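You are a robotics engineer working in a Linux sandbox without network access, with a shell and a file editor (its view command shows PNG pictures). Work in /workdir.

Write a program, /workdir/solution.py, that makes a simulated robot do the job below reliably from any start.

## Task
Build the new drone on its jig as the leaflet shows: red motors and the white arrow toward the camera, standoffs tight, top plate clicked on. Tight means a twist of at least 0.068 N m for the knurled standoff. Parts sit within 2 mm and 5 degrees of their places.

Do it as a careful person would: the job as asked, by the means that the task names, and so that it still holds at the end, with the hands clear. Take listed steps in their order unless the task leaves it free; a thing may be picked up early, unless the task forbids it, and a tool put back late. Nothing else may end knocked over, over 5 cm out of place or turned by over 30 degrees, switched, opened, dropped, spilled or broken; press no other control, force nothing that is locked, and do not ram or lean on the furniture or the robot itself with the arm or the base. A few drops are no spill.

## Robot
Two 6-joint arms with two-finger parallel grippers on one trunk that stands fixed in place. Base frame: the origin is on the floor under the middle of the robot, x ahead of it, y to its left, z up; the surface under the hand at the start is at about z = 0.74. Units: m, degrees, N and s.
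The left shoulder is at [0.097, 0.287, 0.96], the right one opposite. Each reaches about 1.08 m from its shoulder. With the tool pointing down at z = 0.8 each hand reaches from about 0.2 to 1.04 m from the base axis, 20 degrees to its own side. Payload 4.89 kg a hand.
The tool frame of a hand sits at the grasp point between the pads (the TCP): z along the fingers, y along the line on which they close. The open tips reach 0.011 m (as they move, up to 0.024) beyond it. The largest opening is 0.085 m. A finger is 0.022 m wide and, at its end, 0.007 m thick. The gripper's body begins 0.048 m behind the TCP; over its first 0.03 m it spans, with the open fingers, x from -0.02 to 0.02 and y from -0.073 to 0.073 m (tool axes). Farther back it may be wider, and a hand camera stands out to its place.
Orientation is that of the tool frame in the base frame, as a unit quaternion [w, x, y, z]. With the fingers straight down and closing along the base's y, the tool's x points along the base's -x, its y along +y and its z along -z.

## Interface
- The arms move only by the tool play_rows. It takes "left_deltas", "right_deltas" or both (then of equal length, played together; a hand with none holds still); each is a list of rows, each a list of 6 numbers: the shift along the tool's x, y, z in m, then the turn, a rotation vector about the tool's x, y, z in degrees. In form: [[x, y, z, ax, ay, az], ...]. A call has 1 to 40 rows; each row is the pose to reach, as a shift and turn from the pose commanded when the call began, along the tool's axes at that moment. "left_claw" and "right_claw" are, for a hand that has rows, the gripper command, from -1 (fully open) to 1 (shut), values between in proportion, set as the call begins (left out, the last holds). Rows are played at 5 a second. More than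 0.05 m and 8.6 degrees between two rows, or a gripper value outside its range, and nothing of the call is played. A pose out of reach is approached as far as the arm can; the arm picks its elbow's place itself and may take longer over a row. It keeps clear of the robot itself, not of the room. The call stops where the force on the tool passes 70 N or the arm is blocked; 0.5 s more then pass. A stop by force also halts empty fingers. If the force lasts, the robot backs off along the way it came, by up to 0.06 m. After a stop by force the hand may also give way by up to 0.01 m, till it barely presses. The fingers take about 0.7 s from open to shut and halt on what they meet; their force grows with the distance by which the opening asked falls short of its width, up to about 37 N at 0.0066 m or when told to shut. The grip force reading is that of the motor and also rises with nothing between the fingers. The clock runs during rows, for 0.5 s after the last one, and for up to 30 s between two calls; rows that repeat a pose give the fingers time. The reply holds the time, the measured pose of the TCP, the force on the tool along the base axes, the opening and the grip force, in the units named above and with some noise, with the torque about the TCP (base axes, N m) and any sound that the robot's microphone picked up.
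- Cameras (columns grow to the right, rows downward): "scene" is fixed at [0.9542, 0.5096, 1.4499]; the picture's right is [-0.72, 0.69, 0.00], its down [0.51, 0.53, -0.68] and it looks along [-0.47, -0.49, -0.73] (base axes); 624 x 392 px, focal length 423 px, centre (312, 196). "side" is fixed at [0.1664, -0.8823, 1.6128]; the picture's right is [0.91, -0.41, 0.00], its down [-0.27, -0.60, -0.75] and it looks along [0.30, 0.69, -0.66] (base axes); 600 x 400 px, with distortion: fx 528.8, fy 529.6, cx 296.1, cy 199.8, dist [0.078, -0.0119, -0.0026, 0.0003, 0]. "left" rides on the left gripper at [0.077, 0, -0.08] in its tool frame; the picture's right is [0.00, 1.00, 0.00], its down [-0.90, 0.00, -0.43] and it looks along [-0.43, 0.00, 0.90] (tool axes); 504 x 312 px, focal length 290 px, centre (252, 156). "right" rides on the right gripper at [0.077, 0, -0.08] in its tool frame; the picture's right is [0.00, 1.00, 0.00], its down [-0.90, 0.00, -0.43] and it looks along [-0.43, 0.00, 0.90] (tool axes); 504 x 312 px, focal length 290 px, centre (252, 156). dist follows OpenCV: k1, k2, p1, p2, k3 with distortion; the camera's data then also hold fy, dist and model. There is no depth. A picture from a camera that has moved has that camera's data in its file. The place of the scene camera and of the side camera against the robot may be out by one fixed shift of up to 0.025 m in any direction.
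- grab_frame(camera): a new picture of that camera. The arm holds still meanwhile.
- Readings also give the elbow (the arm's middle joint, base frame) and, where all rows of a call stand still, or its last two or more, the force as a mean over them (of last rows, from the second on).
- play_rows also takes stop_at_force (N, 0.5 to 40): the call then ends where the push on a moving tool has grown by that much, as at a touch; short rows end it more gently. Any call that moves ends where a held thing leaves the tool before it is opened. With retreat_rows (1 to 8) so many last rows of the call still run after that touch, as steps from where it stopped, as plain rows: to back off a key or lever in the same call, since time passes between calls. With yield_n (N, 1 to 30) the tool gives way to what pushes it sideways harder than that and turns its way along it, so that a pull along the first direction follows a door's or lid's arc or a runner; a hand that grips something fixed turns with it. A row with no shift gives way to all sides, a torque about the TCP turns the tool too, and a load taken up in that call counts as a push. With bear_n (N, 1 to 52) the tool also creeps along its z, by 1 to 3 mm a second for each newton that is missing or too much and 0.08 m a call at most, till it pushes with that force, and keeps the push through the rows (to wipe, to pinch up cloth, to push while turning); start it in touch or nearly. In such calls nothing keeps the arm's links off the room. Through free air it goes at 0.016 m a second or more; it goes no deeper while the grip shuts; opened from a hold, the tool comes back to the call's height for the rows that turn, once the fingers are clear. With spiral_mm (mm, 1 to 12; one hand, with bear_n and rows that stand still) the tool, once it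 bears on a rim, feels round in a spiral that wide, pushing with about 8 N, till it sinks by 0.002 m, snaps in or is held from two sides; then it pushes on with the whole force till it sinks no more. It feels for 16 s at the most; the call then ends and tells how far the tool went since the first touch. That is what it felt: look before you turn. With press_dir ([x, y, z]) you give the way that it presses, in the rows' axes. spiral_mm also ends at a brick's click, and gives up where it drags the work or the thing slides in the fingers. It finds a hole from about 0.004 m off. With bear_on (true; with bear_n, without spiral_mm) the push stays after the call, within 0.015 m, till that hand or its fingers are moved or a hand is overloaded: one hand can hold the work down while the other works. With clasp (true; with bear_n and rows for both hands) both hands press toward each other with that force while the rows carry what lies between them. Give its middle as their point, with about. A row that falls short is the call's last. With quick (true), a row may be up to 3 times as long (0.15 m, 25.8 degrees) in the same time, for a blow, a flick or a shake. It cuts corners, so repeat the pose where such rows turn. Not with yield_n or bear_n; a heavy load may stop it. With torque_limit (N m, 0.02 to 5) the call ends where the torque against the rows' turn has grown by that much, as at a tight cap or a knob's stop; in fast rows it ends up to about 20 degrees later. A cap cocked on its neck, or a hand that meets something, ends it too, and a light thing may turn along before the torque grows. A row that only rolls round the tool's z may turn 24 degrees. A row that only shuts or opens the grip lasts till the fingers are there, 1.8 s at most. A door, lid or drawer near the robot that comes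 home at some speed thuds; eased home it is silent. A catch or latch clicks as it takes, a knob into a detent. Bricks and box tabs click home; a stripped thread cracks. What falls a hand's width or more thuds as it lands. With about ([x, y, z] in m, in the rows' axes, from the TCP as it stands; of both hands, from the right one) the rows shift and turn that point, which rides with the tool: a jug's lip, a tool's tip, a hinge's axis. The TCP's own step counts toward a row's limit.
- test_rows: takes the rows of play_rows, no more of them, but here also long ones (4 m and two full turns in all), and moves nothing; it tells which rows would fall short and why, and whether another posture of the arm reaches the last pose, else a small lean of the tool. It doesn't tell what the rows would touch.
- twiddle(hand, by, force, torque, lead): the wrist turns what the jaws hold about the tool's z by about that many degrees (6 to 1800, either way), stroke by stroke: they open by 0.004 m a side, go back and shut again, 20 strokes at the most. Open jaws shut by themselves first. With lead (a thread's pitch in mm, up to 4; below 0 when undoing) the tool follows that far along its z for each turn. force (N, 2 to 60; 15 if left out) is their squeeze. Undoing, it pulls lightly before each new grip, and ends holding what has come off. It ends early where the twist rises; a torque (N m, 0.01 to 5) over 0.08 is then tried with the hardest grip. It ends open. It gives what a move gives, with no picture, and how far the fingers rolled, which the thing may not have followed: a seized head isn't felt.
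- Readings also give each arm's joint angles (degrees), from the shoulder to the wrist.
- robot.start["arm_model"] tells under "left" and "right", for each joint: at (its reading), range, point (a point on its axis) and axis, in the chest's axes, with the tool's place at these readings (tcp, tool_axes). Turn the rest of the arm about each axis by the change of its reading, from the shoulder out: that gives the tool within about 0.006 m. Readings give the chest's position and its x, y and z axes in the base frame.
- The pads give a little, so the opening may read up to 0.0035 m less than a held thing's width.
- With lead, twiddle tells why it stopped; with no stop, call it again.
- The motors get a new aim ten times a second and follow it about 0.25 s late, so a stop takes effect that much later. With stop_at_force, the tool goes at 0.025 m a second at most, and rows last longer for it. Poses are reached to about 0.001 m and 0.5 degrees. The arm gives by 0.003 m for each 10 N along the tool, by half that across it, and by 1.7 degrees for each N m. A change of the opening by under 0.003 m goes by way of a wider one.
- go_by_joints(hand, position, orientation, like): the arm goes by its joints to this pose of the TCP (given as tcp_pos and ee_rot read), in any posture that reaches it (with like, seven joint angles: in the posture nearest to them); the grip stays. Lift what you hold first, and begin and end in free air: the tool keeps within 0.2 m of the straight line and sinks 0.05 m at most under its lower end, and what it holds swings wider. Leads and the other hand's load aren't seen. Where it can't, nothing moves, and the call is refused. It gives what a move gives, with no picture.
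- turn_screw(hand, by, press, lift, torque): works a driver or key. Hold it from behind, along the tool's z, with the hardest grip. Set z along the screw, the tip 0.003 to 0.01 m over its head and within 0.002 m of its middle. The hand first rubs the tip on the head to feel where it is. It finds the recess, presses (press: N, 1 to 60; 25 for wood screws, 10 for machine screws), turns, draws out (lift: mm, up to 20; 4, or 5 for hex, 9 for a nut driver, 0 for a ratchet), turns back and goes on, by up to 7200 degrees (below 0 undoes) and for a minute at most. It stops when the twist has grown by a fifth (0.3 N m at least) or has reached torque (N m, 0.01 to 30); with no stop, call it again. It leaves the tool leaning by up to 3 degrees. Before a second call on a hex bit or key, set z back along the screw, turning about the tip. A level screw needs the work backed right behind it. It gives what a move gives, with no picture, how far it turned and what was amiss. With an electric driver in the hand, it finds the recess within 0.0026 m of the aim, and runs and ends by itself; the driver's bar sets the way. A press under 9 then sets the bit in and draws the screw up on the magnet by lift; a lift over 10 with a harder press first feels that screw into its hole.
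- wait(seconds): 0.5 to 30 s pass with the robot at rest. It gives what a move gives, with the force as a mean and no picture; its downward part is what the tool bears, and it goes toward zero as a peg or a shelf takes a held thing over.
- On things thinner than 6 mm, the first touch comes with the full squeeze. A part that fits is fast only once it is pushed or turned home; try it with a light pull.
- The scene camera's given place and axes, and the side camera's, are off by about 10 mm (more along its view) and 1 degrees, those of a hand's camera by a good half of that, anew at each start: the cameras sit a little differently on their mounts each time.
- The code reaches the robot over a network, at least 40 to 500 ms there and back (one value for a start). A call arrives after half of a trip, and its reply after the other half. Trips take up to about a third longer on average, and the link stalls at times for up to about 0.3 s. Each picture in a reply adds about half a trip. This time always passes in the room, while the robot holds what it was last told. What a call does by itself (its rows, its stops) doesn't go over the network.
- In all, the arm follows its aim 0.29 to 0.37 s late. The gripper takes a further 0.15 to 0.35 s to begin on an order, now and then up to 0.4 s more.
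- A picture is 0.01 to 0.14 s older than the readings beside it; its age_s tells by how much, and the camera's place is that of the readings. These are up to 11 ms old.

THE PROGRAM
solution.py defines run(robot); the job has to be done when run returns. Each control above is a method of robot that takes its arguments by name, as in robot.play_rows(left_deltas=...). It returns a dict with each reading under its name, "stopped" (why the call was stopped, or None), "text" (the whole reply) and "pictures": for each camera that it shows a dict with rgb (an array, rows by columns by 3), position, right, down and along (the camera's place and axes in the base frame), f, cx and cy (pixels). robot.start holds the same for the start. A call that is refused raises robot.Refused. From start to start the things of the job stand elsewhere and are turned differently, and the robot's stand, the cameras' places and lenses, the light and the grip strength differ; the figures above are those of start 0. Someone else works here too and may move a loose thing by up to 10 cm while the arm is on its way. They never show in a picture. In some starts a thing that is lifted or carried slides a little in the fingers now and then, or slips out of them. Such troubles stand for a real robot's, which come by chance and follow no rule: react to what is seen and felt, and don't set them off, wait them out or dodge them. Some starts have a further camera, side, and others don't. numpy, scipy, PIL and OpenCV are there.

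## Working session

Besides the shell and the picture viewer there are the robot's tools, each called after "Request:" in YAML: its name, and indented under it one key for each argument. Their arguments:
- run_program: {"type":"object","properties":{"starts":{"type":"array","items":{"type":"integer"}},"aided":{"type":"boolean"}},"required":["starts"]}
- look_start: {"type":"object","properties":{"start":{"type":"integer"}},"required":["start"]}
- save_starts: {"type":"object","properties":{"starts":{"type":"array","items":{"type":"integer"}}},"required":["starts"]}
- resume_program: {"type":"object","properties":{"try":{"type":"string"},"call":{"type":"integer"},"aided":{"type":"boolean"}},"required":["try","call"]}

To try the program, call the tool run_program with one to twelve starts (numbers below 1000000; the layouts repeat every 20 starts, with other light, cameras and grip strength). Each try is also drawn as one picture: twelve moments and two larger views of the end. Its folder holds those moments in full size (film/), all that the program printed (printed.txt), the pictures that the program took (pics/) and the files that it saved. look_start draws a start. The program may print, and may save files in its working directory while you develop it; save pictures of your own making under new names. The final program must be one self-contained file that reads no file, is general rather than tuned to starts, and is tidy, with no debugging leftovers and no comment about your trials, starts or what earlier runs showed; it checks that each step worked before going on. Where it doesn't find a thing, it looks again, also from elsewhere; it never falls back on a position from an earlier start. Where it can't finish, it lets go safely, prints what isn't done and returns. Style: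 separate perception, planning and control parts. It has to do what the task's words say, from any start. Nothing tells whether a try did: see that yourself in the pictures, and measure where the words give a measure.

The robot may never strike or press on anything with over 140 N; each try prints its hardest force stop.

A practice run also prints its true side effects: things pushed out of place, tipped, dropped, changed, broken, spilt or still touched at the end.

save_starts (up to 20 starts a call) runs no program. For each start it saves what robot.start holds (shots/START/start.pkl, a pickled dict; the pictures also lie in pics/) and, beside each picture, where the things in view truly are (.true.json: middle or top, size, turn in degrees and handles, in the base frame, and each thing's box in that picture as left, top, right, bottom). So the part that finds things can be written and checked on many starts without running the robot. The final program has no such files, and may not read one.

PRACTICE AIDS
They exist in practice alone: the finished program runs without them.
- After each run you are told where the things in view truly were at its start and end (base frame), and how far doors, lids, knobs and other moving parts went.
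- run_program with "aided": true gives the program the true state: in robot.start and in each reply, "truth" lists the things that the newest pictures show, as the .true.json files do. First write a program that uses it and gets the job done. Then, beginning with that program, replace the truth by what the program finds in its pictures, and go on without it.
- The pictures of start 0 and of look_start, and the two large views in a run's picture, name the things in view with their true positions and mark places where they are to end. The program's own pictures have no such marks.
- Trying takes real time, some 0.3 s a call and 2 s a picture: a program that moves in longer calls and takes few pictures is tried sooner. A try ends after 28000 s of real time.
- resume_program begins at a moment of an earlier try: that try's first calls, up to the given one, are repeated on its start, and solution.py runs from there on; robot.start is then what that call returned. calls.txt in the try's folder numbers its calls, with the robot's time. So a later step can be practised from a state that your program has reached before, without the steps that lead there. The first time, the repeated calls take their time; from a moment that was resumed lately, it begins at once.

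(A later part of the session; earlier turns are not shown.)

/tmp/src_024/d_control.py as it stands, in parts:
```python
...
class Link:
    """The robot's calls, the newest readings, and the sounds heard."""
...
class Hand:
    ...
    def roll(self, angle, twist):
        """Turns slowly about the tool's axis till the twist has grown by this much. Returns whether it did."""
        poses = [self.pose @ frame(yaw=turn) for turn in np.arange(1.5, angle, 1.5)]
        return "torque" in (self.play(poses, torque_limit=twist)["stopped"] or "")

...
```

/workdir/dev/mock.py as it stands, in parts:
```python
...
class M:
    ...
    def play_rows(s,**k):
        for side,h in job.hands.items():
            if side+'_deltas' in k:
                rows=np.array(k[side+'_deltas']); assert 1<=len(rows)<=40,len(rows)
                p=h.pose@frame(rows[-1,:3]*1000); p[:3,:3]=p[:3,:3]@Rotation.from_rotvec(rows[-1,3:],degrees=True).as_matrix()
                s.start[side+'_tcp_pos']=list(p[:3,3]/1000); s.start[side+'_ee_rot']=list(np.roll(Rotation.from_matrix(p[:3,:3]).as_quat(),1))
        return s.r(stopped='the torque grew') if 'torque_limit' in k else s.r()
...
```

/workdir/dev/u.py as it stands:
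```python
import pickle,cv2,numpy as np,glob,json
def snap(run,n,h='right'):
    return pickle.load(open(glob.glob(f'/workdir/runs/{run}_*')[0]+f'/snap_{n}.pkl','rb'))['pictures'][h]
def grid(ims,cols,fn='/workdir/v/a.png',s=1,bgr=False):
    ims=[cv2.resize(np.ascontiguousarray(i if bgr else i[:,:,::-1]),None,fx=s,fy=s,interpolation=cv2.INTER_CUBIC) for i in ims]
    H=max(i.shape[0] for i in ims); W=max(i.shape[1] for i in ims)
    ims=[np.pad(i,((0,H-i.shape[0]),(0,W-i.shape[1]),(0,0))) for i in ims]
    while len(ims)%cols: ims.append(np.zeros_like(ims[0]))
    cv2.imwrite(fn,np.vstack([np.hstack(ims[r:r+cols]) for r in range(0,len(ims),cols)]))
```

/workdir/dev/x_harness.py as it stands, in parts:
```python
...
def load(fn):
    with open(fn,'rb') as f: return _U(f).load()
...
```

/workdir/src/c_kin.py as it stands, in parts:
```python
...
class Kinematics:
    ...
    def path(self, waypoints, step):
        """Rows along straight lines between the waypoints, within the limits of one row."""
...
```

```bash
cd /workdir; cat dev/x_harness.py; cat dev/x_job.py; cat dev/x_drop.py; cat dev/sm.sh
```

```text
import pickle, json, time, os, glob, traceback
np.set_printoptions(suppress=True, linewidth=200)
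import warnings; warnings.filterwarnings('ignore','Gimbal')
def ps(T): return str(np.round(T[:3,3],2))+str(np.round(Rotation.from_matrix(T[:3,:3]).as_euler('ZYX',degrees=True),2))
LOG=open('log.txt','w')
def log(*a): print(*a,file=LOG,flush=True)
class Logged:
    def __init__(s,robot,n=0): s.robot,s.start,s.Refused,s.n,s.views=robot,robot.start,robot.Refused,n,[]
    def __getattr__(s,name):
        def f(**a):
            if getattr(s,'__dict__').get('t',0)>3200: raise RuntimeError('dev time guard')
            try: r=getattr(s.robot,name)(**a)
            except s.Refused as e: log('REFUSED',name,e); raise
            s.n+=1; s.__dict__['t']=r.get('time',0)
            side=a.get('hand') or a.get('camera') or ('left' if 'left_deltas' in a else 'right')
            if name=='grab_frame' or 'time' not in r: log('  #%d'%s.n,name,side); return r
            o={k.replace(side+'_',''):(round(v,2) if isinstance(v,float) else v) for k,v in a.items() if 'deltas' not in k and k!='hand'}
            first=r['text'].split('time:')[0].strip().replace('\n',' | ')
            extra=[l for l in r['text'].split('\n') if 'sound' in l.lower() or 'heard' in l.lower()]
            log('  #%d %.0fs'%(s.n,r['time']),side[0],name if name!='play_rows' else 'rows%d'%len(a[side+'_deltas']),o or '',np.round(np.array(r[side+'_tcp_pos'])*1000,1),'F',r[side+'_ft_force'],'w%.1f'%(r[side+'_width']*1000),'g%.0f'%r[side+'_gripper_force'],(r['stopped'] or '').replace('the force on the tool changed by as much as was asked; the commanded pose now lies on the row\'s line, as far along as the tool got','TOUCH').replace(' hand)',')'),first[:400],*extra,r.get('fingers rolled',''))
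            return r
        return f
class _P(pickle.Pickler):
    def persistent_id(s,o):
        if isinstance(o,Logged): return 'ROBOT'
        return _G.get(id(o)) if isinstance(o,(type,Shape,Grip)) else None
class _U(pickle.Unpickler):
    def persistent_load(s,n): return eval(n)
_G={id(v):k for k,v in list(globals().items()) if isinstance(v,Shape) or (isinstance(v,type) and v.__module__==Shape.__module__)}
_G.update({id(g):'GRIPS[%s][%d]'%(_G[id(sh)],k) for sh in GRIPS for k,g in enumerate(GRIPS[sh])})
View.__getstate__=lambda s:{k:v for k,v in s.__dict__.items() if k not in('slopes','edge_maps','fingers')}|{'w':s.fingers.blocks[0].pose[1,3]}
def _set(s,d):
    s.__dict__.update(d); s.fingers=finger_shape(round(-2*(d['w']+3.75)))
    smooth=cv2.GaussianBlur(s.rgb.astype(np.float32),(0,0),0.6); s.slopes=[cv2.Scharr(smooth,cv2.CV_32F,*o)/32 for o in((1,0),(0,1))]
View.__setstate__=_set
def dump(o,fn):
    with open(fn,'wb') as f: _P(f).dump(o)
def load(fn):
    with open(fn,'rb') as f: return _U(f).load()
def checkpoint(job,tag):
    r=job.link.readings; job.link.readings={k:v for k,v in r.items() if k!='pictures'}
    dump(job,'ck_%d_%.1f.pkl'%(ROBOT.n,r['time'])); job.link.readings=r; log('CHECKPOINT',ROBOT.n,tag)
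def begin(robot):
    """None for a fresh start, else the saved job."""
    global ROBOT
    ROBOT=Logged(robot)
    if robot.start['time']<1: return None
    start=os.getcwd().split('_start')[-1]
    def miss(f):
        r=load(f).link.readings
        return max(np.abs(np.subtract(r[k],robot.start[k])).max() for k in('left_tcp_pos','right_tcp_pos'))
    fs=[f for f in glob.glob(f'/workdir/runs/*_start{start}/ck_*.pkl') if abs(float(f[:-4].split('_')[-1])/robot.start['time']-1)<0.15]
    c=sorted((miss(f)>0.0006,round(abs(float(f[:-4].split('_')[-1])-robot.start['time'])/5),-os.path.getmtime(f),f) for f in fs)
    f=c[0][-1]; log('match',miss(f),robot.start['time'])
    job=load(f); ROBOT.n=int(f.split('_')[-2]); job.link.readings=robot.start; log('RESUMED',f); return job
_view=Hand.view
def _saved_view(s,*a,**k):
    v=_view(s,*a,**k); os.makedirs('v',exist_ok=True); dump(v,'v/%03d.pkl'%ROBOT.n); return v
Hand.view=_saved_view
def _wrap(cls,name,after=None,before=None):
    f=getattr(cls,name)
    def g(s,*a,**k):
        c=before(s,*a,**k) if before else None
        r=f(s,*a,**k)
        if after: after(s,r,c,*a,**k)
        return r
    setattr(cls,name,g)
def _rel(T): return ps(inverse(JOB.scene.jig)@T)
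def _tip(L,p): return np.round(np.r_[apply(p@inverse(L.first),L.pivot)-L.pivot,turn_of(p@inverse(L.first))],1)
_wrap(Scene,'measure',lambda s,r,c,t,V:log('measure',t.shape.name,c,'->',r,_rel(t.pose),[round(agreement(t.shape,t.pose,[v],s.things(t))[0],2) for v in V]),lambda s,t,V:_rel(t.pose))
_wrap(Scene,'track_frame',lambda s,r,c,V:log('frame',*[_rel(t.pose) for t in s.built if t.shape in(BOTTOM,CLAMP_PLATE)]))
_wrap(Scene,'add_found',lambda s,r,c,sh,V,**k:[log('found',t.shape.name,_rel(t.pose),'%.2f'%t.score) for t in s.loose[c:]],lambda s,sh,V,**k:len(s.loose))
def _li(s,r,c,shape,pose,view,w): s.first=pose=inverse(view.tool)@pose; log('load',shape.name,ps(pose),'pin',_tip(s,s.pose),'%.2f'%s.score,'free',_tip(s,s.unpinned))
_wrap(Load,'__init__',_li)
def _lf(s,r,c,view):
    sc,f=s.fit(s.unpinned,view.in_hand()); log('follow',s.shape.name,'SLID' if c is not s.unpinned else '','pin',_tip(s,s.pose),'%.2f'%agreement(s.shape,s.pose,[view.in_hand()])[0],'free',_tip(s,f),'%.2f'%sc,'' if r else 'False')
_wrap(Load,'follow',_lf,lambda s,v:s.unpinned)
_AIM=[None]
def _m(h,r,c,*a,**k):
    if _AIM[0] and h.load: st,g=_AIM[0]; log('   miss',np.round(apply(h.pose@h.load.pose,st.key)-apply(g,st.key),1))
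for _n in('settle','feel','press'): _wrap(Hand,_n,_m)
_wrap(Job,'seat',lambda s,r,c,*a:_AIM.__setitem__(0,None),lambda s,h,st,g:(log('SEAT',st.shape.name,_rel(g)),_AIM.__setitem__(0,(st,g))))
_wrap(Job,'recover',None,lambda s:(log('RECOVER'),_AIM.__setitem__(0,None)))
_wrap(Job,'take',None,lambda s,m:log('TAKE',m.hand.side,m.thing.shape.name,_rel(m.thing.pose),'grip',ps(m.grip.pose),'to',m.goal is not None and _rel(m.goal)))
_wrap(Job,'search',None,lambda s,sh:log('SEARCH',sh.name,s.scene.last_seen.get(sh)))
_wrap(Job,'tell_ends',lambda s,r,c,*a:log('ENDS',r))
_wrap(Job,'check',lambda s,r,c,h,st,p:log('CHECK',st.shape.name,r,np.round(st.error(s.scene,p.pose),2)))
_wrap(Hand,'tighten',lambda s,r,c:log('TIGHT','%.0fs'%(s.link.time-c)),lambda s:s.link.time)
_wrap(Hand,'roll',lambda s,r,c,*a:log('ROLL',a,r,round(-wrap(yaw_of(s.pose)-c)),'g',s.reading('gripper_force')),lambda s,*a:yaw_of(s.pose))
_eb=end_unevenness
def end_unevenness(*a): r=_eb(*a); log('end',r); return r
_T=Trouble.__init__
def _ti(s,*a): log('TROUBLE',*a); _T(s,*a)
Trouble.__init__=_ti
def print(*a,**k):
    import builtins
    if 'file' in k: builtins.print(*a,**k)
def run(robot):
    global JOB
    JOB=job=begin(robot)
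    try:
        if job is None:
            JOB=job=Job(ROBOT); job.survey(); log('jig',ps(job.scene.jig),[t.shape.name for t in job.scene.fixed],'MISSING',[s.name for s in COUNTS if job.scene.missing(s)>0])
            job.link.call('wait',seconds=0.5); checkpoint(job,'survey')
        while len(job.scene.built)<len(STEPS):
            t=time.process_time(); ok=job.carry_out(STEPS[len(job.scene.built)]); log('STEP',len(job.scene.built),ok,'cpu %.0f'%(time.process_time()-t))
            if not ok: break
            job.link.call('wait',seconds=0.5); checkpoint(job,'step')
        if 'extra' in globals(): extra(job)
        job.finish(); log('END',len(job.scene.built))
    except Exception: log(traceback.format_exc()); log('END crash')
# practice of the recovery: the hand lets go at random moments of a carry
_RNG=np.random.default_rng(int(os.getcwd().split('_start')[-1]) if '_start' in os.getcwd() else 1); _DROPS=[0]
_go=Job.go
def _go_drop(s,hand,goal,opening=None):
    if hand.load and _DROPS[0]<DROP_MAX and _RNG.random()<DROP_P.get(hand.load.shape,0.3):
        route=s.route(hand,goal,opening)
        if route:
            _DROPS[0]+=1; poses=hand.arm.path([hand.pose]+route,25); poses+=poses[-1:]*3; k=int(_RNG.integers(1,len(poses)-2))
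            hand.play(poses[:k]); hand.play(poses[k:k+3],hand.width+25); hand.hold(0)
            log('FORCED DROP',hand.load.shape.name,k,len(poses),_rel(hand.pose@hand.load.pose)); raise Trouble('forced drop')
    return _go(s,hand,goal,opening)
Job.go=_go_drop
DROP_MAX,DROP_P=4,{STANDOFF:0.1,CONTROLLER:0.4,TOP:0.4}
#!/bin/bash
# summary of a run: events other than plain success
for d in /workdir/runs/$1_start*; do echo "== $(basename $d) $(grep -E '^  #[0-9]+ [0-9]+s' $d/log.txt | tail -1 | awk '{print $2}') $(grep -E '^END' $d/log.txt | tr '\n' ' ') tight: $(grep ^TIGHT $d/log.txt | awk '{printf "%s ", $2}')"
grep -E '^(TROUBLE|SEARCH|ENDS|Traceback|[A-Za-z]*Error|REFUSED)|SLID|^[a-zA-QS-Z].*False|^FORCED|MISSING \[.+\]|heard: [^s]' $d/log.txt | cut -c1-${2:-170} | head -${3:-14}; done
```

```bash
cd /workdir; cat dev/build.py; cat > dev/x_diag.py <<'EOF'
def run(robot):
    import builtins
    P=builtins.print
    np.set_printoptions(suppress=True, precision=1, linewidth=200)
    link=Link(robot); P(robot.start.keys())
    job=load(sorted(glob.glob('/workdir/runs/027_start%s/ck_*.pkl'%os.getcwd().split('_start')[-1]),key=os.path.getmtime)[0]) if False else None
    side='left'
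    P('joints',robot.start['left_joint angles'], robot.start['left_tcp_pos'], robot.start['left_ee_rot'])
    P('model' , robot.start.get('arm_model',{}).get('left'))
    for dz in (0.02,-0.02):
        q=robot.start['left_ee_rot']; R=Rotation.from_quat(np.roll(q,-1)).as_matrix()
        r=robot.test_rows(left_deltas=[[*(R.T@np.array([0,0,dz*k])),0,0,0] for k in (0.5,1,2)]); P(r['text'])
    for ax in range(3):
        for s in (1,-1):
            rows=[[0,0,0,*(np.eye(3)[ax]*s*8*k)] for k in (1,2,3)]
            P(ax,s,robot.test_rows(left_deltas=rows)['text'])
    r=robot.play_rows(left_deltas=[[*(R.T@np.array([0,0,0.01*k])),0,0,0] for k in (1,2,3)]); P(r['text'])
EOF
python3 dev/build.py x_harness.py x_diag.py; sed -n 70,74p runs/027_start133/calls.txt | cut -c1-200; ls runs/027_start133 runs/027_start133/film
```

```text
import sys,glob
def source(): return ''.join(open(f).read() for f in sorted(glob.glob('/workdir/src/*.py')))
if __name__=='__main__':
    open('/workdir/solution.py','w').write(source()+''.join('\n\n'+open('/workdir/dev/'+f).read() for f in sys.argv[1:]))
70 133.3 s play_rows
71 138.4 s play_rows
72 139.8 s play_rows
73 141.1 s play_rows
74 142.5 s play_rows
runs/027_start133:
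calls.txt
ck_53_104.5.pkl
film
film.png
log.txt
pics
printed.txt
solution.py
v

runs/027_start133/film:
00_0s.png
01_13s.png
02_27s.png
03_34s.png
04_46s.png
05_60s.png
06_73s.png
07_112s.png
08_126s.png
09_133s.png
10_149s.png
11_162s.png
```

Request:
resume_program:
  try: "027_start133"
  call: 71

```text
start 133: the program ran to its end; ended at 139 s after 9 calls; force stops 0; side effects: drone bottom is still touched; picture: runs/028_start133/film.png
truly, at the start (base frame, m): bottom plate middle [0.795, 0.254, 0.752], turned 95.0 degrees; red motor arm middle [0.534, -0.209, 0.76], turned -155.0 degrees; red motor arm middle [0.829, 0.004, 0.76], turned 81.0 degrees; blue motor arm middle [0.487, 0.165, 0.76], turned -78.0 degrees; blue motor arm middle [0.822, -0.243, 0.76], turned 89.0 degrees; clamp plate middle [0.522, -0.112, 0.747], turned 108.0 degrees; flight controller middle [0.659, -0.316, 0.745], turned 35.0 degrees; knurled standoff middle [0.802, 0.142, 0.752], turned -64.0 degrees; knurled standoff middle [0.671, 0.154, 0.752], turned 177.0 degrees; knurled standoff middle [0.557, 0.134, 0.752], turned -143.0 degrees; knurled standoff middle [0.843, -0.162, 0.752], turned -150.0 degrees; top plate middle [0.738, -0.231, 0.751], turned -110.0 degrees; camera box middle [0.606, 0.325, 0.75], turned -85.0 degrees; brown flat box right side middle [0.655, 0.443, 0.741], turned to -0.0 degrees (shut 90.0, open 0.0); brown flat box right back ear middle [0.75, 0.443, 0.741], turned to 0.0 degrees (shut 90.0, open 0.0); brown flat box right front ear middle [0.558, 0.443, 0.741], turned to -0.0 degrees (shut 90.0, open 0.0)
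truly, at the end (base frame, m): bottom plate middle [0.64, 0.133, 0.952], turned 105.0 degrees; red motor arm middle [0.534, -0.209, 0.76], turned -155.0 degrees; red motor arm middle [0.829, 0.004, 0.76], turned 81.0 degrees; blue motor arm middle [0.487, 0.165, 0.76], turned -78.0 degrees; blue motor arm middle [0.822, -0.243, 0.76], turned 89.0 degrees; clamp plate middle [0.522, -0.112, 0.747], turned 108.0 degrees; flight controller middle [0.659, -0.316, 0.745], turned 35.0 degrees; knurled standoff middle [0.802, 0.142, 0.752], turned -64.0 degrees; knurled standoff middle [0.671, 0.154, 0.752], turned 177.0 degrees; knurled standoff middle [0.843, -0.162, 0.752], turned -150.0 degrees; top plate middle [0.738, -0.231, 0.751], turned -110.0 degrees; camera box middle [0.606, 0.325, 0.75], turned -85.0 degrees; brown flat box right front ear middle [0.558, 0.443, 0.741], turned to -0.0 degrees (shut 90.0, open 0.0); brown flat box right side middle [0.655, 0.443, 0.741], turned to -0.0 degrees (shut 90.0, open 0.0); brown flat box right back ear middle [0.75, 0.443, 0.741], turned to 0.0 degrees (shut 90.0, open 0.0)
truly, parts that move: brown flat box right side turns from 90 (shut) to 0 (open) degrees: -0 at the start, -0 to -0 on the way, -0 at the end; brown flat box right back ear turns from 90 (shut) to 0 (open) degrees: 0 at the start, 0 to 0 on the way, 0 at the end; brown flat box right front ear turns from 90 (shut) to 0 (open) degrees: -0 at the start, -0 to -0 on the way, -0 at the end; brown flat box inner wall turns from 90 (shut) to 0 (open) degrees: -0 at the start, -0 to -0 on the way, -0 at the end; brown flat box wall top turns from 90 (shut) to 0 (open) degrees: -0 at the start, -0 to -0 on the way, -0 at the end; brown flat box front wall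 turns from 90 (shut) to 0 (open) degrees: -0 at the start, -0 to -0 on the way, -0 at the end; brown flat box right lid wing turns from 90 (shut) to 0 (open) degrees: 0 at the start, 0 to 0 on the way, 0 at the end; brown flat box lid turns from 90 (shut) to 0 (open) degrees: 0 at the start, 0 to 0 on the way, 0 at the end
0.0], [-0.1514, 0.9885, 0.0], [0.1514, -0.9885, 0.0], [0.9885, 0.1514, 0.0], [0.0, 0.0, 1.0]], 'slides': [False, False, False, False, False, False, False], 'tcp': [0.6579, 0.376, 0.0924], 'tool_axes': [[-1.0, 0.0, 0.0], [0.0, 1.0, 0.0], [0.0, 0.0, -1.0]]}
left hand would fall short: row 1, 2, 3 (row 1: the arm would meet the robot's body; short by 0.009 m and 0.0 degrees; no clear posture reaches the last pose from here; it does with the tool turned by [-10.0, -2.0, -11.0] degrees about the base axes)
every row is in reach
0 1 left hand would fall short: row 1, 2, 3 (row 1: the arm would meet the robot's body; short by 0.0 m and 8.0 degrees; no clear posture reaches the last pose from here; it does with the tool turned by [11.0, -2.0, 10.0] degrees about the base axes)
0 -1 every row is in reach
1 1 left hand would fall short: row 2, 3 (row 2: the arm would meet the robot's body; short by 0.0 m and 11.0 degrees; no clear posture reaches the last pose from here; it does with the tool turned by [-10.0, 3.0, -11.0] degrees about the base axes)
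1 -1 left hand would fall short: row 1, 2, 3 (row 1: the arm would meet the robot's body; short by 0.0 m and 8.0 degrees; no clear posture reaches the last pose from here; it does with the tool turned by [-17.0, -12.0, -22.0] degrees about the base axes)
2 1 left hand would fall short: row 2, 3 (row 2: the arm would meet the robot's body; short by 0.0 m and 6.0 degrees; no clear posture reaches the last pose from here; it does with the tool turned by [-6.0, -1.0, -14.0] degrees about the base axes)
2 -1 every row is in reach
time: 138.7
left_tcp_pos: [0.59, 0.0998, 0.9518]
left_ee_rot: [0.714, -0.693, -0.075, 0.074]
left_ft_force: [0.6, 0.6, -0.8]
left_moment: [0.01, 0.01, 0.01]
left_width: 0.0216
left_gripper_force: 40.6
left_joint angles: [34.2, 73.4, 0.0, 22.1, 3.1, 133.6, -88.2]
left_elbow: [0.3917, 0.1863, 1.0839]
left hand out of reach, approached as far as the arm can: row 1 (row 1: the arm would meet the robot's body; short by 0.008 m and 0.0 degrees)
right_tcp_pos: [0.4018, -0.5185, 1.0489]
right_ee_rot: [0.003, -0.003, 1.0, 0.001]
right_ft_force: [-0.7, 0.0, -0.1]
right_moment: [-0.01, 0.03, 0.0]
right_width: 0.0851
right_gripper_force: 0.1
right_joint angles: [-38.4, -21.9, 0.0, 121.3, 99.5, 89.7, -38.8]
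right_elbow: [-0.061, -0.3167, 1.3523]
left joints allow a turn about the tool's z of: [10.0, -120.0]
chest position: [0.0001, -0.0001, 0.9601]
chest axes: [[1.0, 0.0, 0.0], [0.0, 1.0, 0.0], [0.0, 0.0, 1.0]]
```

```bash
cd /workdir; awk '/FORCED DROP top/{f=1} f' runs/027_start123/log.txt | grep -v -E '^  #' | cut -c1-200 | head -40; echo; grep -l 'out of reach' runs/0{19,22,23,24,25,26}_start*/log.txt
```

```text
FORCED DROP top plate [-185.21  -60.08  153.07][-58.16 -79.29 177.8 ]
CHECKPOINT 385 drop
SEARCH top plate [476.07098473 -90.23759529 740.01579762]
found top plate [-201.67 -145.47   25.39][  63.25    1.36 -175.31] 0.76
measure top plate [-201.67 -145.47   25.39][  63.25    1.36 -175.31] -> True [-201.64 -145.19   24.4 ][  63.17    2.37 -176.98] [0.7, 0.74, 0.73]
TAKE right top plate [-201.64 -145.19   24.4 ][  63.17    2.37 -176.98] grip [ -6.85   0.   -10.33][180. -20.   0.] to [ -95. -180.   23.][149.94   0.   180.  ]
load top plate [-2.39 -0.   11.86][179.99 -19.86   0.24] pin [ 0.1 -0.  -0.  -0.  -0.   0.1] 0.72 free [ 0.1 -0.  -0.1 -0.1 -0.3  0.2]
follow top plate  pin [ 0.2 -0.  -0.  -0.  -0.   0.2] 0.71 free [ 0.1 -0.1 -0.  -0.3 -0.4  0.3] 0.78 
measure top plate [ -95. -180.   23.][149.94   0.   180.  ] -> True [ -96.01 -179.46   22.91][ 150.36    1.48 -179.72] [0.63, 0.6, 0.65]
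TAKE right top plate [ -96.01 -179.46   22.91][ 150.36    1.48 -179.72] grip [ 0.    0.   -8.04][ 0. -0.  0.] to [ -95. -180.   23.][149.94   0.   180.  ]
load top plate [-0.15 -0.31  7.88][ 0.25 -0.09  0.41] pin [-0.4  0.5  0.  -0.   0.  -0.4] 0.60 free [-0.8  0.4  0.5 -0.  -0.1 -0.4]
follow top plate  pin [-0.6  0.6  0.  -0.   0.  -0.2] 0.55 free [-0.8  0.5  0.4 -0.   0.1 -0.3] 0.56 
measure top plate [ -95. -180.   23.][149.94   0.   180.  ] -> True [ -95.99 -180.37   23.6 ][ 150.23    1.41 -179.68] [0.63, 0.6, 0.64]
TAKE right top plate [ -95.99 -180.37   23.6 ][ 150.23    1.41 -179.68] grip [ 0.    0.   -8.04][ 0. -0.  0.] to [ -95. -180.   23.][149.94   0.   180.  ]
load top plate [ 0.15 -0.5   8.29][-0.08  0.13 -0.1 ] pin [-0.   0.7  0.   0.   0.   0.1] 0.50 free [-1.2  0.6  1.1 -0.   0.2  0.1]
follow top plate  pin [-0.3  0.7  0.   0.   0.   0.2] 0.49 free [-1.1  0.6  0.9 -0.1  0.3  0.1] 0.56 
measure top plate [ -95. -180.   23.][149.94   0.   180.  ] -> True [ -95.05 -180.57   23.21][ 150.5     1.59 -179.65] [0.63, 0.61, 0.65]
TAKE right top plate [ -95.05 -180.57   23.21][ 150.5     1.59 -179.65] grip [ 0.    0.   -8.04][ 0. -0.  0.] to [ -95. -180.   23.][149.94   0.   180.  ]
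load top plate [0.04 0.57 7.47][-0.11  0.14  0.09] pin [-0.3 -0.5  0.   0.   0.   0. ] 0.56 free [-0.8 -0.6  0.8  0.1 -0.4 -0. ]
follow top plate  pin [-0.9 -0.5  0.   0.   0.   0.2] 0.58 free [-0.9 -0.5  0.5  0.1  0.   0.1] 0.57 
measure top plate [ -95. -180.   23.][149.94   0.   180.  ] -> True [ -96.29 -179.66   23.02][ 149.67    1.33 -179.48] [0.65, 0.6, 0.66]
TAKE right top plate [ -96.29 -179.66   23.02][ 149.67    1.33 -179.48] grip [ 0.    0.   -8.04][ 0. -0.  0.] to [ -95. -180.   23.][149.94   0.   180.  ]
load top plate [ 0.28 -0.23  8.76][-0.   -0.01  0.05] pin [-0.4  0.3  0.   0.   0.  -0. ] 0.56 free [-1.   0.3  0.8  0.  -0.1 -0.1]
follow top plate  pin [-0.6  0.3  0.  -0.   0.   0.1] 0.52 free [-0.9  0.3  0.5  0.   0.2 -0. ] 0.55 
measure top plate [ -95. -180.   23.][149.94   0.   180.  ] -> True [ -95.55 -180.86   22.55][ 150.5     1.73 -180.  ] [0.63, 0.6, 0.67]
TAKE right top plate [ -95.55 -180.86   22.55][ 150.5     1.73 -180.  ] grip [ 0.    0.   -8.04][ 0. -0.  0.] to [ -95. -180.   23.][149.94   0.   180.  ]
load top plate [ 0.31 -0.07  8.23][-0.11  0.02  0.1 ] pin [-0.1  0.2  0.   0.   0.   0. ] 0.54 free [-0.8  0.2  0.4  0.   0.5  0. ]
follow top plate  pin [-0.5  0.3  0.   0.   0.   0.2] 0.56 free [-0.7  0.2  0.2  0.   0.4  0.1] 0.58 
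measure top plate [ -95. -180.   23.][149.94   0.   180.  ] -> True [ -97.09 -180.26   22.45][ 150.43    1.61 -179.77] [0.63, 0.61, 0.68]
TAKE right top plate [ -97.09 -180.26   22.45][ 150.43    1.61 -179.77] grip [ 0.    0.   -8.04][ 0. -0.  0.] to [ -95. -180.   23.][149.94   0.   180.  ]
load top plate [ 0.34 -0.05  8.53][ 0.19 -0.02  0.05] pin [-0.5  0.2  0.   0.   0.  -0.3] 0.58 free [-0.8  0.1  0.1 -0.   0.4 -0.4]
follow top plate  pin [-0.6  0.2  0.  -0.   0.  -0.2] 0.56 free [-0.7  0.2 -0.  -0.1  0.5 -0.2] 0.58 
measure top plate [ -95. -180.   23.][149.94   0.   180.  ] -> True [ -94.16 -180.33   22.62][ 150.45    1.55 -179.92] [0.65, 0.64, 0.65]
TAKE right top plate [ -94.16 -180.33   22.62][ 150.45    1.55 -179.92] grip [ 0.    0.   -8.04][ 0. -0.  0.] to [ -95. -180.   23.][149.94   0.   180.  ]
load top plate [0.19 0.61 8.66][ 0.05 -0.22 -0.04] pin [-0.2 -0.7  0.   0.   0.  -0.1] 0.57 free [-0.8 -0.6  0.9  0.1 -0.4 -0.1]
follow top plate  pin [-0.7 -0.5  0.   0.   0.   0.2] 0.56 free [-0.6 -0.6  0.4  0.2 -0.4 -0. ] 0.55 
measure top plate [ -95. -180.   23.][149.94   0.   180.  ] -> True [ -96.66 -179.81   23.15][ 149.79    1.48 -179.96] [0.62, 0.57, 0.56]
TAKE right top plate [ -96.66 -179.81   23.15][ 149.79    1.48 -179.96] grip [ 0.    0.   -8.04][ 0. -0.  0.] to [ -95. -180.   23.][149.94   0.   180.  ]
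load top plate [ 0.45 -0.09  8.53][ 0.02 -0.26 -0.1 ] pin [-0.4  0.1  0.   0.   0.  -0. ] 0.53 free [-1.4  0.1  0.8 -0.   0.3 -0. ]
follow top plate SLID pin [-1.2  0.  -1.2 -0.2  1.7  0.2] 0.69 free [-1.5  0.1 -0.5 -0.4  2.2  0.2] 0.80 

runs/025_start106/log.txt
runs/026_start112/log.txt
runs/026_start114/log.txt
```

```bash
cd /workdir; cat src/a_geometry.py src/a_shapes.py
```

```text
"""Builds the drone on its jig, in the order that the leaflet shows.

The file has five parts: geometry and the shapes of the things, perception, planning,
control, and the job itself. Lengths are in millimetres and angles in degrees throughout;
only the Hand class and the pictures convert from and to the robot's metres.
"""
import collections
import copy
import functools
import itertools

import cv2
import numpy as np
from scipy.spatial.transform import Rotation

# ======================================================================================
# Geometry
# ======================================================================================
UP = np.array([0.0, 0.0, 1.0])


def unit(v):
    return v / np.maximum(np.linalg.norm(v, axis=-1, keepdims=True), 1e-9)


def dot(a, b):
    return (a * b).sum(-1)


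def wrap(angle):
    return (angle + 180.0) % 360.0 - 180.0


def angle_about(axis, a, b):
    """The turn about the axis that takes direction a toward direction b."""
    return np.degrees(np.arctan2(axis @ np.cross(a, b), a @ b - (axis @ a) * (axis @ b)))


def frame(place=(0, 0, 0), yaw=0.0, pitch=0.0, roll=0.0):
    pose = np.eye(4)
    pose[:3, :3] = Rotation.from_euler("ZYX", [yaw, pitch, roll], degrees=True).as_matrix()
    pose[:3, 3] = place
    return pose


def screw(shift, turn):
    """The pose with this shift and this rotation vector."""
    pose = frame(shift)
    pose[:3, :3] = Rotation.from_rotvec(turn, degrees=True).as_matrix()
    return pose


def inverse(pose):
    return np.linalg.inv(pose)


def apply(pose, points):
    return np.asarray(points, float) @ pose[:3, :3].T + pose[:3, 3]


def shifted(pose, shift):
    return frame(shift) @ pose


def raised(pose, height):
    return shifted(pose, UP * height)


def turn_of(pose):
    return Rotation.from_matrix(pose[:3, :3]).as_rotvec(degrees=True)


def yaw_of(pose):
    return np.degrees(np.arctan2(pose[1, 0], pose[0, 0]))


def tilt_of(pose):
    return np.degrees(np.arccos(np.clip(pose[2, 2], -1, 1)))


def level(pose, z=None):
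    return frame((*pose[:2, 3], pose[2, 3] if z is None else z), yaw_of(pose))


def gap(a, b):
    """Distance and angle between two poses."""
    step = inverse(a) @ b
    return np.linalg.norm(step[:3, 3]), np.linalg.norm(turn_of(step))


def turned_about(pose, point, turn):
    """The pose turned by a rotation vector (base axes) about a point."""
    return frame(point) @ screw((0, 0, 0), turn) @ frame(-np.asarray(point, float)) @ pose


class Block:
    """An upright prism with rounded corners, of which all shapes are made.

    edges names the edges that pictures show well: t the top rim, b the bottom rim, v the
    upright ones, c creases too (not only outlines). tone is the colour of its top.
    """

    def __init__(self, x, y, length, width, z0, z1, r=0.0, yaw=0.0, bevel=0.0, edges="tbv", tone=None):
        self.pose = frame((x, y, 0), yaw)
        self.half = np.array([length, width]) / 2
        self.z0, self.z1, self.r, self.bevel, self.edges, self.tone = z0, z1, r, bevel, edges, tone

    def local(self, points):
        return (points - self.pose[:3, 3]) @ self.pose[:3, :3]

    def flat_distance(self, xy):
        q = np.abs(xy) - (self.half - self.r)
        return np.linalg.norm(np.maximum(q, 0), axis=-1) + np.minimum(q.max(-1), 0) - self.r

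    def distance(self, points):
        p = self.local(points)
        flat = self.flat_distance(p[..., :2])
        high = np.maximum(self.z0 - p[..., 2], p[..., 2] - self.z1)
        return np.hypot(np.maximum(flat, 0), np.maximum(high, 0)) + np.minimum(np.maximum(flat, high), 0)

    def hides(self, points, eye, margin):
        """Which of the lines from the points to the eye pass within the margin of the block."""
        p, ray = self.local(points), self.local(eye) - self.local(points)
        ray = np.where(np.abs(ray) < 1e-6, 1e-6, ray)
        a = (np.r_[-self.half, self.z0] - margin - p) / ray
        b = (np.r_[self.half, self.z1] + margin - p) / ray
        enter, leave = np.maximum(np.minimum(a, b).max(1), 0), np.minimum(np.maximum(a, b).min(1), 1)
        hit = enter < leave
        if self.r > 0 and hit.any():
            along = enter[hit, None] + (leave - enter)[hit, None] * np.linspace(0, 1, 7)
            passing = p[hit, None, :2] + along[..., None] * ray[hit, None, :2]
            hit[hit] = self.flat_distance(passing).min(1) < margin
        return hit

    def outline(self, spacing):
        """Points on the outline at z = 0 and its outward normals there."""
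        points, normals = [], []
        core = self.half - self.r
        for side in range(4):
            out = np.array([np.cos(side * np.pi / 2), np.sin(side * np.pi / 2), 0])
            along = np.cross(UP, out)
            depth, reach = core[side % 2], core[1 - side % 2]
            for share in spread(2 * reach, spacing):
                points.append(out * (depth + self.r) + along * reach * (2 * share - 1))
                normals.append(out)
            for share in spread(self.r * np.pi / 2, min(spacing, self.r) if self.r > 0.9 else spacing):
                normals.append(out * np.cos(share * np.pi / 2) + along * np.sin(share * np.pi / 2))
                points.append(out * depth + along * reach + normals[-1] * self.r)
        return apply(self.pose, points), np.array(normals) @ self.pose[:3, :3].T

    def skin(self, spacing):
        """Points all over the surface."""
        xs, ys, zs = (np.linspace(low, high, int((high - low) / spacing) + 2)
                      for low, high in zip([*-self.half, self.z0], [*self.half, self.z1]))
        grid = np.array(list(itertools.product(xs, ys)))
        core = np.clip(grid, self.r - self.half, self.half - self.r)
        rim = (self.flat_distance(grid) > -1e-6)[:, None]
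        grid = np.where(rim & (self.r > 0), core + unit(grid - core) * self.r, grid)
        layers = [np.c_[layer, np.full(len(layer), z)] for z in zs for layer in [grid if z in (zs[0], zs[-1]) else grid[rim[:, 0]]]]
        return apply(self.pose, np.vstack(layers))

    def edge_samples(self, spacing):
        """Rows of: core point, the two faces' normals, radius, crease flag, way to the twin rim."""
        points, normals = self.outline(spacing)
        crease, thick = "c" in self.edges, self.z1 - self.z0
        rows = []
        for p, n in zip(points, normals):
            if "t" in self.edges:
                rows.append([*(p - n * self.bevel + UP * (self.z1 - self.bevel)), *UP, *n, self.bevel, crease, -thick])
            if "b" in self.edges:
                rows.append([*(p + UP * self.z0), *-UP, *n, 0, False, thick])
        if "v" in self.edges:
            for (sx, sy), share in itertools.product(CORNERS, spread(thick - self.bevel, spacing)):
                core = apply(self.pose, [*((self.half - self.r) * (sx, sy)), self.z0 + share * (thick - self.bevel)])
                rows.append([*core, *self.pose[:3, 0] * sx, *self.pose[:3, 1] * sy, self.r, crease and self.r < 1, 0])
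        return np.array(rows, float).reshape(-1, 12)


CORNERS = [(1, 1), (-1, 1), (-1, -1), (1, -1)]


def spread(length, spacing):
    count = int(round(length / spacing + 0.013))
    return (np.arange(count) + 0.5) / max(count, 1)


def disc(x, y, diameter, z0, z1, **looks):
    return Block(x, y, diameter, diameter, z0, z1, r=diameter / 2, **looks)


def ring(x, y, diameter, z):
    """A round hole or mark in a level face."""
    angles = np.linspace(0, 2 * np.pi, int(np.clip(diameter * 3.3, 10, 20)), endpoint=False)
    out = np.c_[np.cos(angles), np.sin(angles), 0 * angles]
    return mark_rows(np.array([x, y, z]) + out * diameter / 2, out)


def painted(corners, z, spacing=1.0):
    """A polygon drawn on a level face."""
    corners = np.c_[corners, np.full(len(corners), z)]
    points, normals = [], []
    for a, b in zip(corners, np.roll(corners, -1, 0)):
        for share in spread(np.linalg.norm(b - a), spacing):
            points.append(a + (b - a) * share)
            normals.append(unit(np.cross(b - a, UP)))
    return mark_rows(np.array(points), np.array(normals))


def mark_rows(points, normals):
    return np.array([[*p, *UP, *n, 0, 2, 0] for p, n in zip(points, normals)], float)


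def underneath(mark):
    """The same mark on the underside."""
    return mark * (1, 1, 0, 1, 1, -1, 1, 1, 1, 1, 1, 1)


class Shape:
    """A rigid thing: blocks, and the holes and marks on them."""

    def __init__(self, name, blocks, marks=(), spacing=1.5, skin_spacing=4):
        self.name, self.blocks = name, blocks
        rows, owners = [], []
        for number, block in enumerate(blocks):
            own = block.edge_samples(spacing)
            on_edge = own[:, :3] + unit(own[:, 3:6] + own[:, 6:9]) * own[:, 9:10] + own[:, 6:9] * 0.7
            for other in blocks:
                if other is not block and len(own):
                    keep = other.distance(on_edge + own[:, 3:6] * -0.2) > 0.1
                    own, on_edge = own[keep], on_edge[keep]
            rows.append(own)
            owners += [number] * len(own)
        for number, mark in enumerate(marks):
            rows.append(mark)
            owners += [len(blocks) + number] * len(mark)
        self.rows, self.owner = np.vstack(rows), np.array(owners)
        self.skin = np.vstack([block.skin(skin_spacing) for block in blocks])
        low, high = self.skin.min(0), self.skin.max(0)
        self.middle, self.radius = (low + high) / 2, np.linalg.norm(high - low) / 2
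        self.bounds = Block(*self.middle[:2], *(high - low)[:2] + 1, low[2], high[2])

    def distance(self, points):
        return np.min([block.distance(points) for block in self.blocks], axis=0)

    def hides(self, points, eye, margin):
        hidden = self.bounds.hides(points, eye, margin)
        if hidden.any():
            hidden[hidden] = np.any([block.hides(points[hidden], eye, margin) for block in self.blocks], axis=0)
        return hidden

    def hides_own(self, points, owners, eye):
        hidden = np.zeros(len(points), bool)
        for number, block in enumerate(self.blocks):
            hidden |= block.hides(points, eye, -0.05) & (owners != number)
        return hidden

    def edges_from(self, eye, every=1):
        """The edge samples as seen from an eye, or from each of several: points, tangents, outward normals, shown or not."""
        core, face_a, face_b, radius, kind = (self.rows[::every, s] for s in (np.s_[:3], np.s_[3:6], np.s_[6:9], np.s_[9:10], np.s_[10:11]))
        points = core
        for _ in range(2 if every == 1 else 1):
            sight = unit(eye - points)
            a, b = dot(face_a, sight)[..., None], dot(face_b, sight)[..., None]
            outline = (a > 0) != (b > 0)
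            out = unit(np.where(outline, face_a * np.abs(b) + face_b * np.abs(a), face_a + face_b))
            points = core + out * radius
        shown = np.where(kind == 2, a > 0.3, outline | ((kind == 1) & (a > 0) & (b > 0)))
        return points, np.cross(face_a, face_b), np.where(outline & (kind != 2), out, face_b), shown[..., 0]


class Thing:
    """A shape at a pose in the base frame. trouble counts, for each grip, how often it failed on this thing."""

    def __init__(self, shape, pose):
        self.shape, self.pose = shape, pose
        self.trouble = collections.Counter()

    @property
    def middle(self):
        return apply(self.pose, self.shape.middle)

    def distance(self, points):
        return self.shape.distance(apply(inverse(self.pose), points))

    def hides(self, points, view, margin=0.0):
        back = inverse(self.pose)
        return self.shape.hides(apply(back, points), apply(back, view.camera[:3, 3]), margin)


def distance_between(one, two):
    """The least distance between two things; only roughly where it is more than 25."""
    far = np.linalg.norm(one.middle - two.middle) - one.shape.radius - two.shape.radius
    least = max(far, 25)
    for a, b in ((one, two), (two, one)) if far < 25 else ():
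        points = apply(inverse(b.pose) @ a.pose, a.shape.skin)
        points = points[b.shape.bounds.distance(points) < least]
        if len(points):
            least = min(least, b.shape.distance(points).min())
    return least


def clearance(moving, things):
    return min(distance_between(a, b) for a in moving for b in things)


def lowest(things):
    return min(apply(thing.pose, thing.shape.skin)[:, 2].min() for thing in things)


def support_height(point, things, table):
    """The height of the level surface under a point."""
    tops = [thing.pose[2, 3] + block.z1 for thing in things for block in thing.shape.blocks
            if block.flat_distance(block.local(apply(inverse(thing.pose), point))[:2]) < 0]
    return max(tops, default=table)


# ======================================================================================
# Shapes. A part's z = 0 is its underside. The jig's x points from the camera to the tail.
# ======================================================================================
TABLE, REACH, LEAFLET_WIDTH = 740.0, 1100.0, 420.0
STUD, POST, MOTOR, STUD_HOLE = 21.1, 10.0, 112.6, 29.9
BOARD_TOP, SEAT, PLATE, BAR, CLAMP = 7.9, 23.4, 2.6, 4.4, 2.6


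def jig_shape():
    blocks = [Block(0, 0, 207.3, 207.3, 0.2, BOARD_TOP, edges="tbvc"),
              Block(0, 0, 31.4, 31.4, BOARD_TOP, SEAT, edges="tbvc")]
    wall = dict(r=0.5, bevel=2.7, edges="t")
    for end, width in ((-1, 39.7), (1, 48.8)):
        blocks += [Block(end * 67.4, 0, 22.2, width, BOARD_TOP, SEAT, edges="tbvc"),
                   Block(end * 76.2, 0, 4.6, width, SEAT, 30.3, **wall)]
        blocks += [Block(end * 68.6, side * (width - 4.6) / 2, 19.8, 4.6, SEAT, 30.3, **wall) for side in (-1, 1)]
    for yaw in (45, 135, -135, -45):
        turn = frame(yaw=yaw)
        blocks.append(Block(*apply(turn, (110.1, 0, 0))[:2], 19.6, 41.3, BOARD_TOP, SEAT + PLATE, yaw=yaw, edges="tbvc"))
        blocks += [Block(*apply(turn, (111.8, side * 18.3, 0))[:2], 13.8, 4.6, SEAT + PLATE, 31.7, yaw=yaw, **wall) for side in (-1, 1)]
    return Shape("jig", blocks, [ring(sx * 20, sy * 96, 6.8, 8.1) for sx, sy in CORNERS], spacing=3)


def bottom_shape():
    blocks = [Block(0, 0, 56.2, 56.2, 0, PLATE, r=4.5), Block(-36.2, 0, 72.4, 26.2, 0, PLATE, r=2.5),
              Block(36.2, 0, 72.4, 36.2, 0, PLATE, r=2.5), Block(-56.5, 0, 17.2, 21.4, PLATE, 24.2, r=1.4, bevel=1.4),
              Block(58.2, 0.6, 8.2, 15.2, PLATE, 18, r=1.5), Block(-69, 0, 8, 13, 7, 20, edges="")]
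    blocks += [disc(sx * STUD, sy * STUD, 3.9, PLATE, 17.6, bevel=0.8, edges="tv") for sx, sy in CORNERS]
    blocks += [disc(sx * POST, sy * POST, 2.7, PLATE, 5.5, edges="") for sx, sy in CORNERS]
    return Shape("bottom plate", blocks)


def arm_shape(name):
    blocks = [Block(60.5, 0, 104.4, 13, 0, BAR, r=1.8), disc(MOTOR, 0, 28.7, 0, BAR),
              disc(MOTOR, 0, 27.6, BAR, 25, bevel=2.4, edges="tv"), disc(MOTOR, 0, 4.9, 25, 38.9, bevel=0.5, edges="tv"),
              Block(74.3, 0, 11.2, 13, BAR, 6.3, edges="t")]
    return Shape(name, blocks, [ring(13.9, 0, 3.0, BAR), ring(STUD_HOLE, 0, 4.6, BAR)])


def clamp_shape():
    blocks = [Block(0, 0, 56, 56, 0, CLAMP, r=4.3, edges="tc")]
    blocks += [disc(sx * POST, sy * POST, 5.3, CLAMP, 4.9) for sx, sy in CORNERS]
    blocks += [disc(sx * POST, sy * POST, 3.0, 4.9, 14.8, bevel=0.6, edges="tv") for sx, sy in CORNERS]
    holes, rim = [ring(sx * STUD, sy * STUD, 4.85, CLAMP) for sx, sy in CORNERS], mark_rows(*blocks[0].outline(1.5))
    return Shape("clamp plate", blocks, holes + [underneath(mark) for mark in holes + [rim]])


def controller_shape():
    blocks = [Block(0, 0, 27.7, 27.7, 9.4, 10.9, r=2.1, edges="tc"), Block(0, 0, 27.7, 27.7, 0, 1.6, r=2.1, edges="b"),
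              Block(0, 0, 26, 26, 1.6, 9.4, edges="")]
    arrow = [(-12.2, 0), (-1.7, -7.4), (-1.7, -2.65), (10.3, -2.65), (10.3, 2.65), (-1.7, 2.65), (-1.7, 7.4)]
    holes = [ring(sx * POST, sy * POST, 3.8, 10.9) for sx, sy in CORNERS]
    return Shape("flight controller", blocks, [painted(arrow, 10.9), underneath(mark_rows(*blocks[1].outline(1.5)))] + holes)


def top_shape():
    blocks = [Block(0, 0, 55.8, 55.8, 7.2, 9, r=5.2), Block(0, 0, 86, 29.9, 7.2, 9, r=3.5),
              Block(0, 0, 28.8, 23.2, 9, 23, r=1.4, bevel=1.4)]
    blocks += [disc(sx * STUD, sy * STUD, 14, 0.4, 7.2, edges="bv") for sx, sy in CORNERS]
    return Shape("top plate", blocks)


def tip_reach(width):
    """How far the finger tips reach beyond the TCP at this opening."""
    return np.sqrt(57.5 ** 2 - (width / 2 - 5.7) ** 2) - 33


@functools.cache
def finger_shape(width):
    tip, blocks = tip_reach(width), []
    for side in (-1, 1):
        blocks += [Block(0, side * (width / 2 + 3.75), 22, 7.5, tip - 38, tip, edges=""),
                   Block(0, side * (width / 2 + 10), 17, 7, tip - 38, tip - 5, edges=""),
                   Block(0, side * (width / 2 + 14), 39, 34, tip - 60, tip - 37, edges="")]
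    return Shape("fingers", blocks)


NOMINAL_MOUNT = frame((77, 0, -80), pitch=-25.5) @ frame(yaw=90)
JIG, BOTTOM, CLAMP_PLATE, CONTROLLER, TOP = jig_shape(), bottom_shape(), clamp_shape(), controller_shape(), top_shape()
RED_ARM, BLUE_ARM = arm_shape("red motor arm"), arm_shape("blue motor arm")
STANDOFF = Shape("standoff", [disc(0, 0, 9.8, 0, 23.6, bevel=1.4)], spacing=1.0)
CAMERA_BOX = Shape("camera box", [Block(0, 0, 47.6, 47.6, 0, 20, edges="tbvc")], spacing=3)

# The holders that belong to the jig, in its frame.
HOLDERS = [Shape("rack", [Block(-175, 60, 27.5, 143.5, 0, 5.7, edges="tbvc")]
                 + [disc(-175, y, 3.5, 5.7, 14, edges="tv") for y in (6, 42, 78, 114)], spacing=3),
           Shape("stand", [Block(-110, 245, 123.8, 47.6, 0, 3, edges="tbvc")]
                 + [Block(x, 245, 11.6, 47.6, 3, 11.8, edges="tvc") for x in (-160, -60)], spacing=3),
           Shape("block", [Block(-160, -245, 31.4, 31.4, 0, 11.8, edges="tbvc")], spacing=3)]

# The gripper's body with its camera, and the wrist, in the tool's frame.
WRIST = Shape("wrist", [Block(0, 0, 40, 146, -78, -48, edges=""), disc(0, 0, 90, -200, -78, edges=""), disc(0, 0, 124, -330, -200, edges=""),
                        Block(-30, 0, 64, 60, -150, -58, edges=""), Block(69, 0, 74, 66, -115, -62, edges="")], skin_spacing=14)
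```

```bash
cd /workdir; cat dev/off.py | head -60; ls runs/027_start123/*.pkl; cat dev/t58.py | head -40
```

```text
import sys,glob,pickle,json,time
sys.path.insert(0,'/workdir/dev')
import build
exec(build.source())
from u import grid
np.set_printoptions(suppress=True,linewidth=200)
def ps(T): return str(np.round(T[:3,3],2))+str(np.round(Rotation.from_matrix(T[:3,:3]).as_euler('ZYX',degrees=True),2))
def truth(i): return json.load(open(f'/workdir/shots/{i%20}/pics/000_scene.true.json'))['things']
def survey(i):
    f=sorted(glob.glob(f'/workdir/runs/*_start{i}/survey.pkl'))
    if not f: return None
    _,J,out=pickle.load(open(f[-1],'rb')); m={'left':Mount(),'right':Mount()}; V=[]
    for side,tag,rgb,tool,T,w in out:
        v=View(dict(rgb=rgb,f=289.5,cx=252.,cy=156.),tool,m[side],w); v.tag,v.side=tag,side; V.append(v)
    return frame(J),m,V
def overlay(items,v,s=3,pad=12,crop=True):
    im=cv2.resize((255*(v.rgb/255.)**0.8).astype('uint8'),None,fx=s,fy=s,interpolation=cv2.INTER_CUBIC); P=[]
    for shape,pose in items:
        i,w,px,n,t=visible_edges(shape,pose,v); P.append(px)
        for q in px: cv2.circle(im,tuple(np.round(((q+.5)*s-.5)*16).astype(int)),12,(255,0,255),-1,cv2.LINE_AA,4)
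    if not crop: return im
    px=np.vstack(P)
    if not len(px): return im[:10,:10]
    a=(np.maximum(px.min(0)-pad,0)*s).astype(int); b=((px.max(0)+pad)*s).astype(int)
    return im[a[1]:b[1],a[0]:b[0]]
def calibrated(i):
    J,m,V=survey(i); k,mp=pickle.load(open('/workdir/dev/cal.pkl','rb'))[i]
    for s in m: m[s].pose=mp[s]
    for s in m: balance_colours(k,[v for v in V if v.side==s and v.tag=='cal'])
    return k,V
HAVE=[i for i in range(20) if glob.glob(f'/workdir/runs/*_start{i}/survey.pkl')]
def crop(v,p,r=45,s=2):
    c=v.project(np.array(p,float)); return cv2.resize(cv2.getRectSubPix(np.ascontiguousarray(v.rgb),(2*r,2*r),tuple(map(float,c))),None,fx=s,fy=s,interpolation=cv2.INTER_CUBIC)
import os
_cwd=os.getcwd(); os.chdir('/tmp'); exec(open('/workdir/dev/x_harness.py').read()); os.chdir(_cwd); ROBOT=None
def rundir(r,s=None): return glob.glob('/workdir/runs/%03d_start%s'%(r,'*' if s is None else s))[0]
def ck(r,s,n=None):
    fs=sorted(glob.glob(rundir(r,s)+'/ck_%s_*.pkl'%('*' if n is None else n)),key=os.path.getmtime); return load(fs[-1])
def views(r,s,ns=None,job=None):
    """Saved views; with job, they get its calibrated mounts."""
    out=[]
    for f in sorted(glob.glob(rundir(r,s)+'/v/*.pkl'),key=lambda f:int(os.path.basename(f)[:-4])):
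        n=int(os.path.basename(f)[:-4])
        if ns is None or n in ns:
            v=load(f); v.n=n; out.append(v)
            v.side=[l for l in open(rundir(r,s)+'/log.txt') if l.startswith('  #%d grab'%n)][0].split()[-1]
            if job: v.mount=job.hands[v.side].mount
    return out
runs/027_start123/ck_347_953.8.pkl
runs/027_start123/ck_385_1028.8.pkl
runs/027_start123/ck_55_113.0.pkl
runs/027_start123/ck_84_166.8.pkl
# chains of shifts from random overturned poses, in surveyed scenes
from off import *
rng=np.random.default_rng(int(sys.argv[1]))
for r,s in [(24,s) for s in range(92,104)][int(sys.argv[1])::2]:
    f=sorted(glob.glob(rundir(r,s)+'/ck_*.pkl'),key=lambda f:int(f.split('_')[-2]))[0]; job=load(f); sc=job.scene; hands=list(job.hands.values()); out=[]; t0=time.time()
    for h in hands: h.arm.limits[-2]=(15,165)
    for shape,roll in ((CONTROLLER,180),(CONTROLLER,90),(CLAMP_PLATE,180),(TOP,180),(BOTTOM,180),(RED_ARM,90)):
        t=next((t for t in sc.loose if t.shape is shape),None); goals=next(x for x in STEPS if x.shape is shape).goals(sc)
        if not t: continue
        home=t.pose
        for _ in range(200):
            p=frame(yaw=rng.uniform(0,360))@frame(roll=roll); p=shifted(p,apply(sc.jig,(rng.uniform(-200,100),rng.uniform(-250,250),0))-apply(p,shape.middle)*(1,1,0))
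            t.pose=raised(p,sc.table-lowest([Thing(shape,p)]))
            if clearance([t],sc.things(t))>2: break
        res='loop'
        for k in range(5):
            m=plan_shift(sc,hands,t,goals,True)
            if not m: res='NONE%d'%k; break
            if tilt_of(m.goal)<85: res=k+1; break
            t.pose=m.goal
        t.pose=home; out.append((shape.name[:5],roll,res))
    print(s,out,'%.0fs'%(time.time()-t0),flush=True)
```

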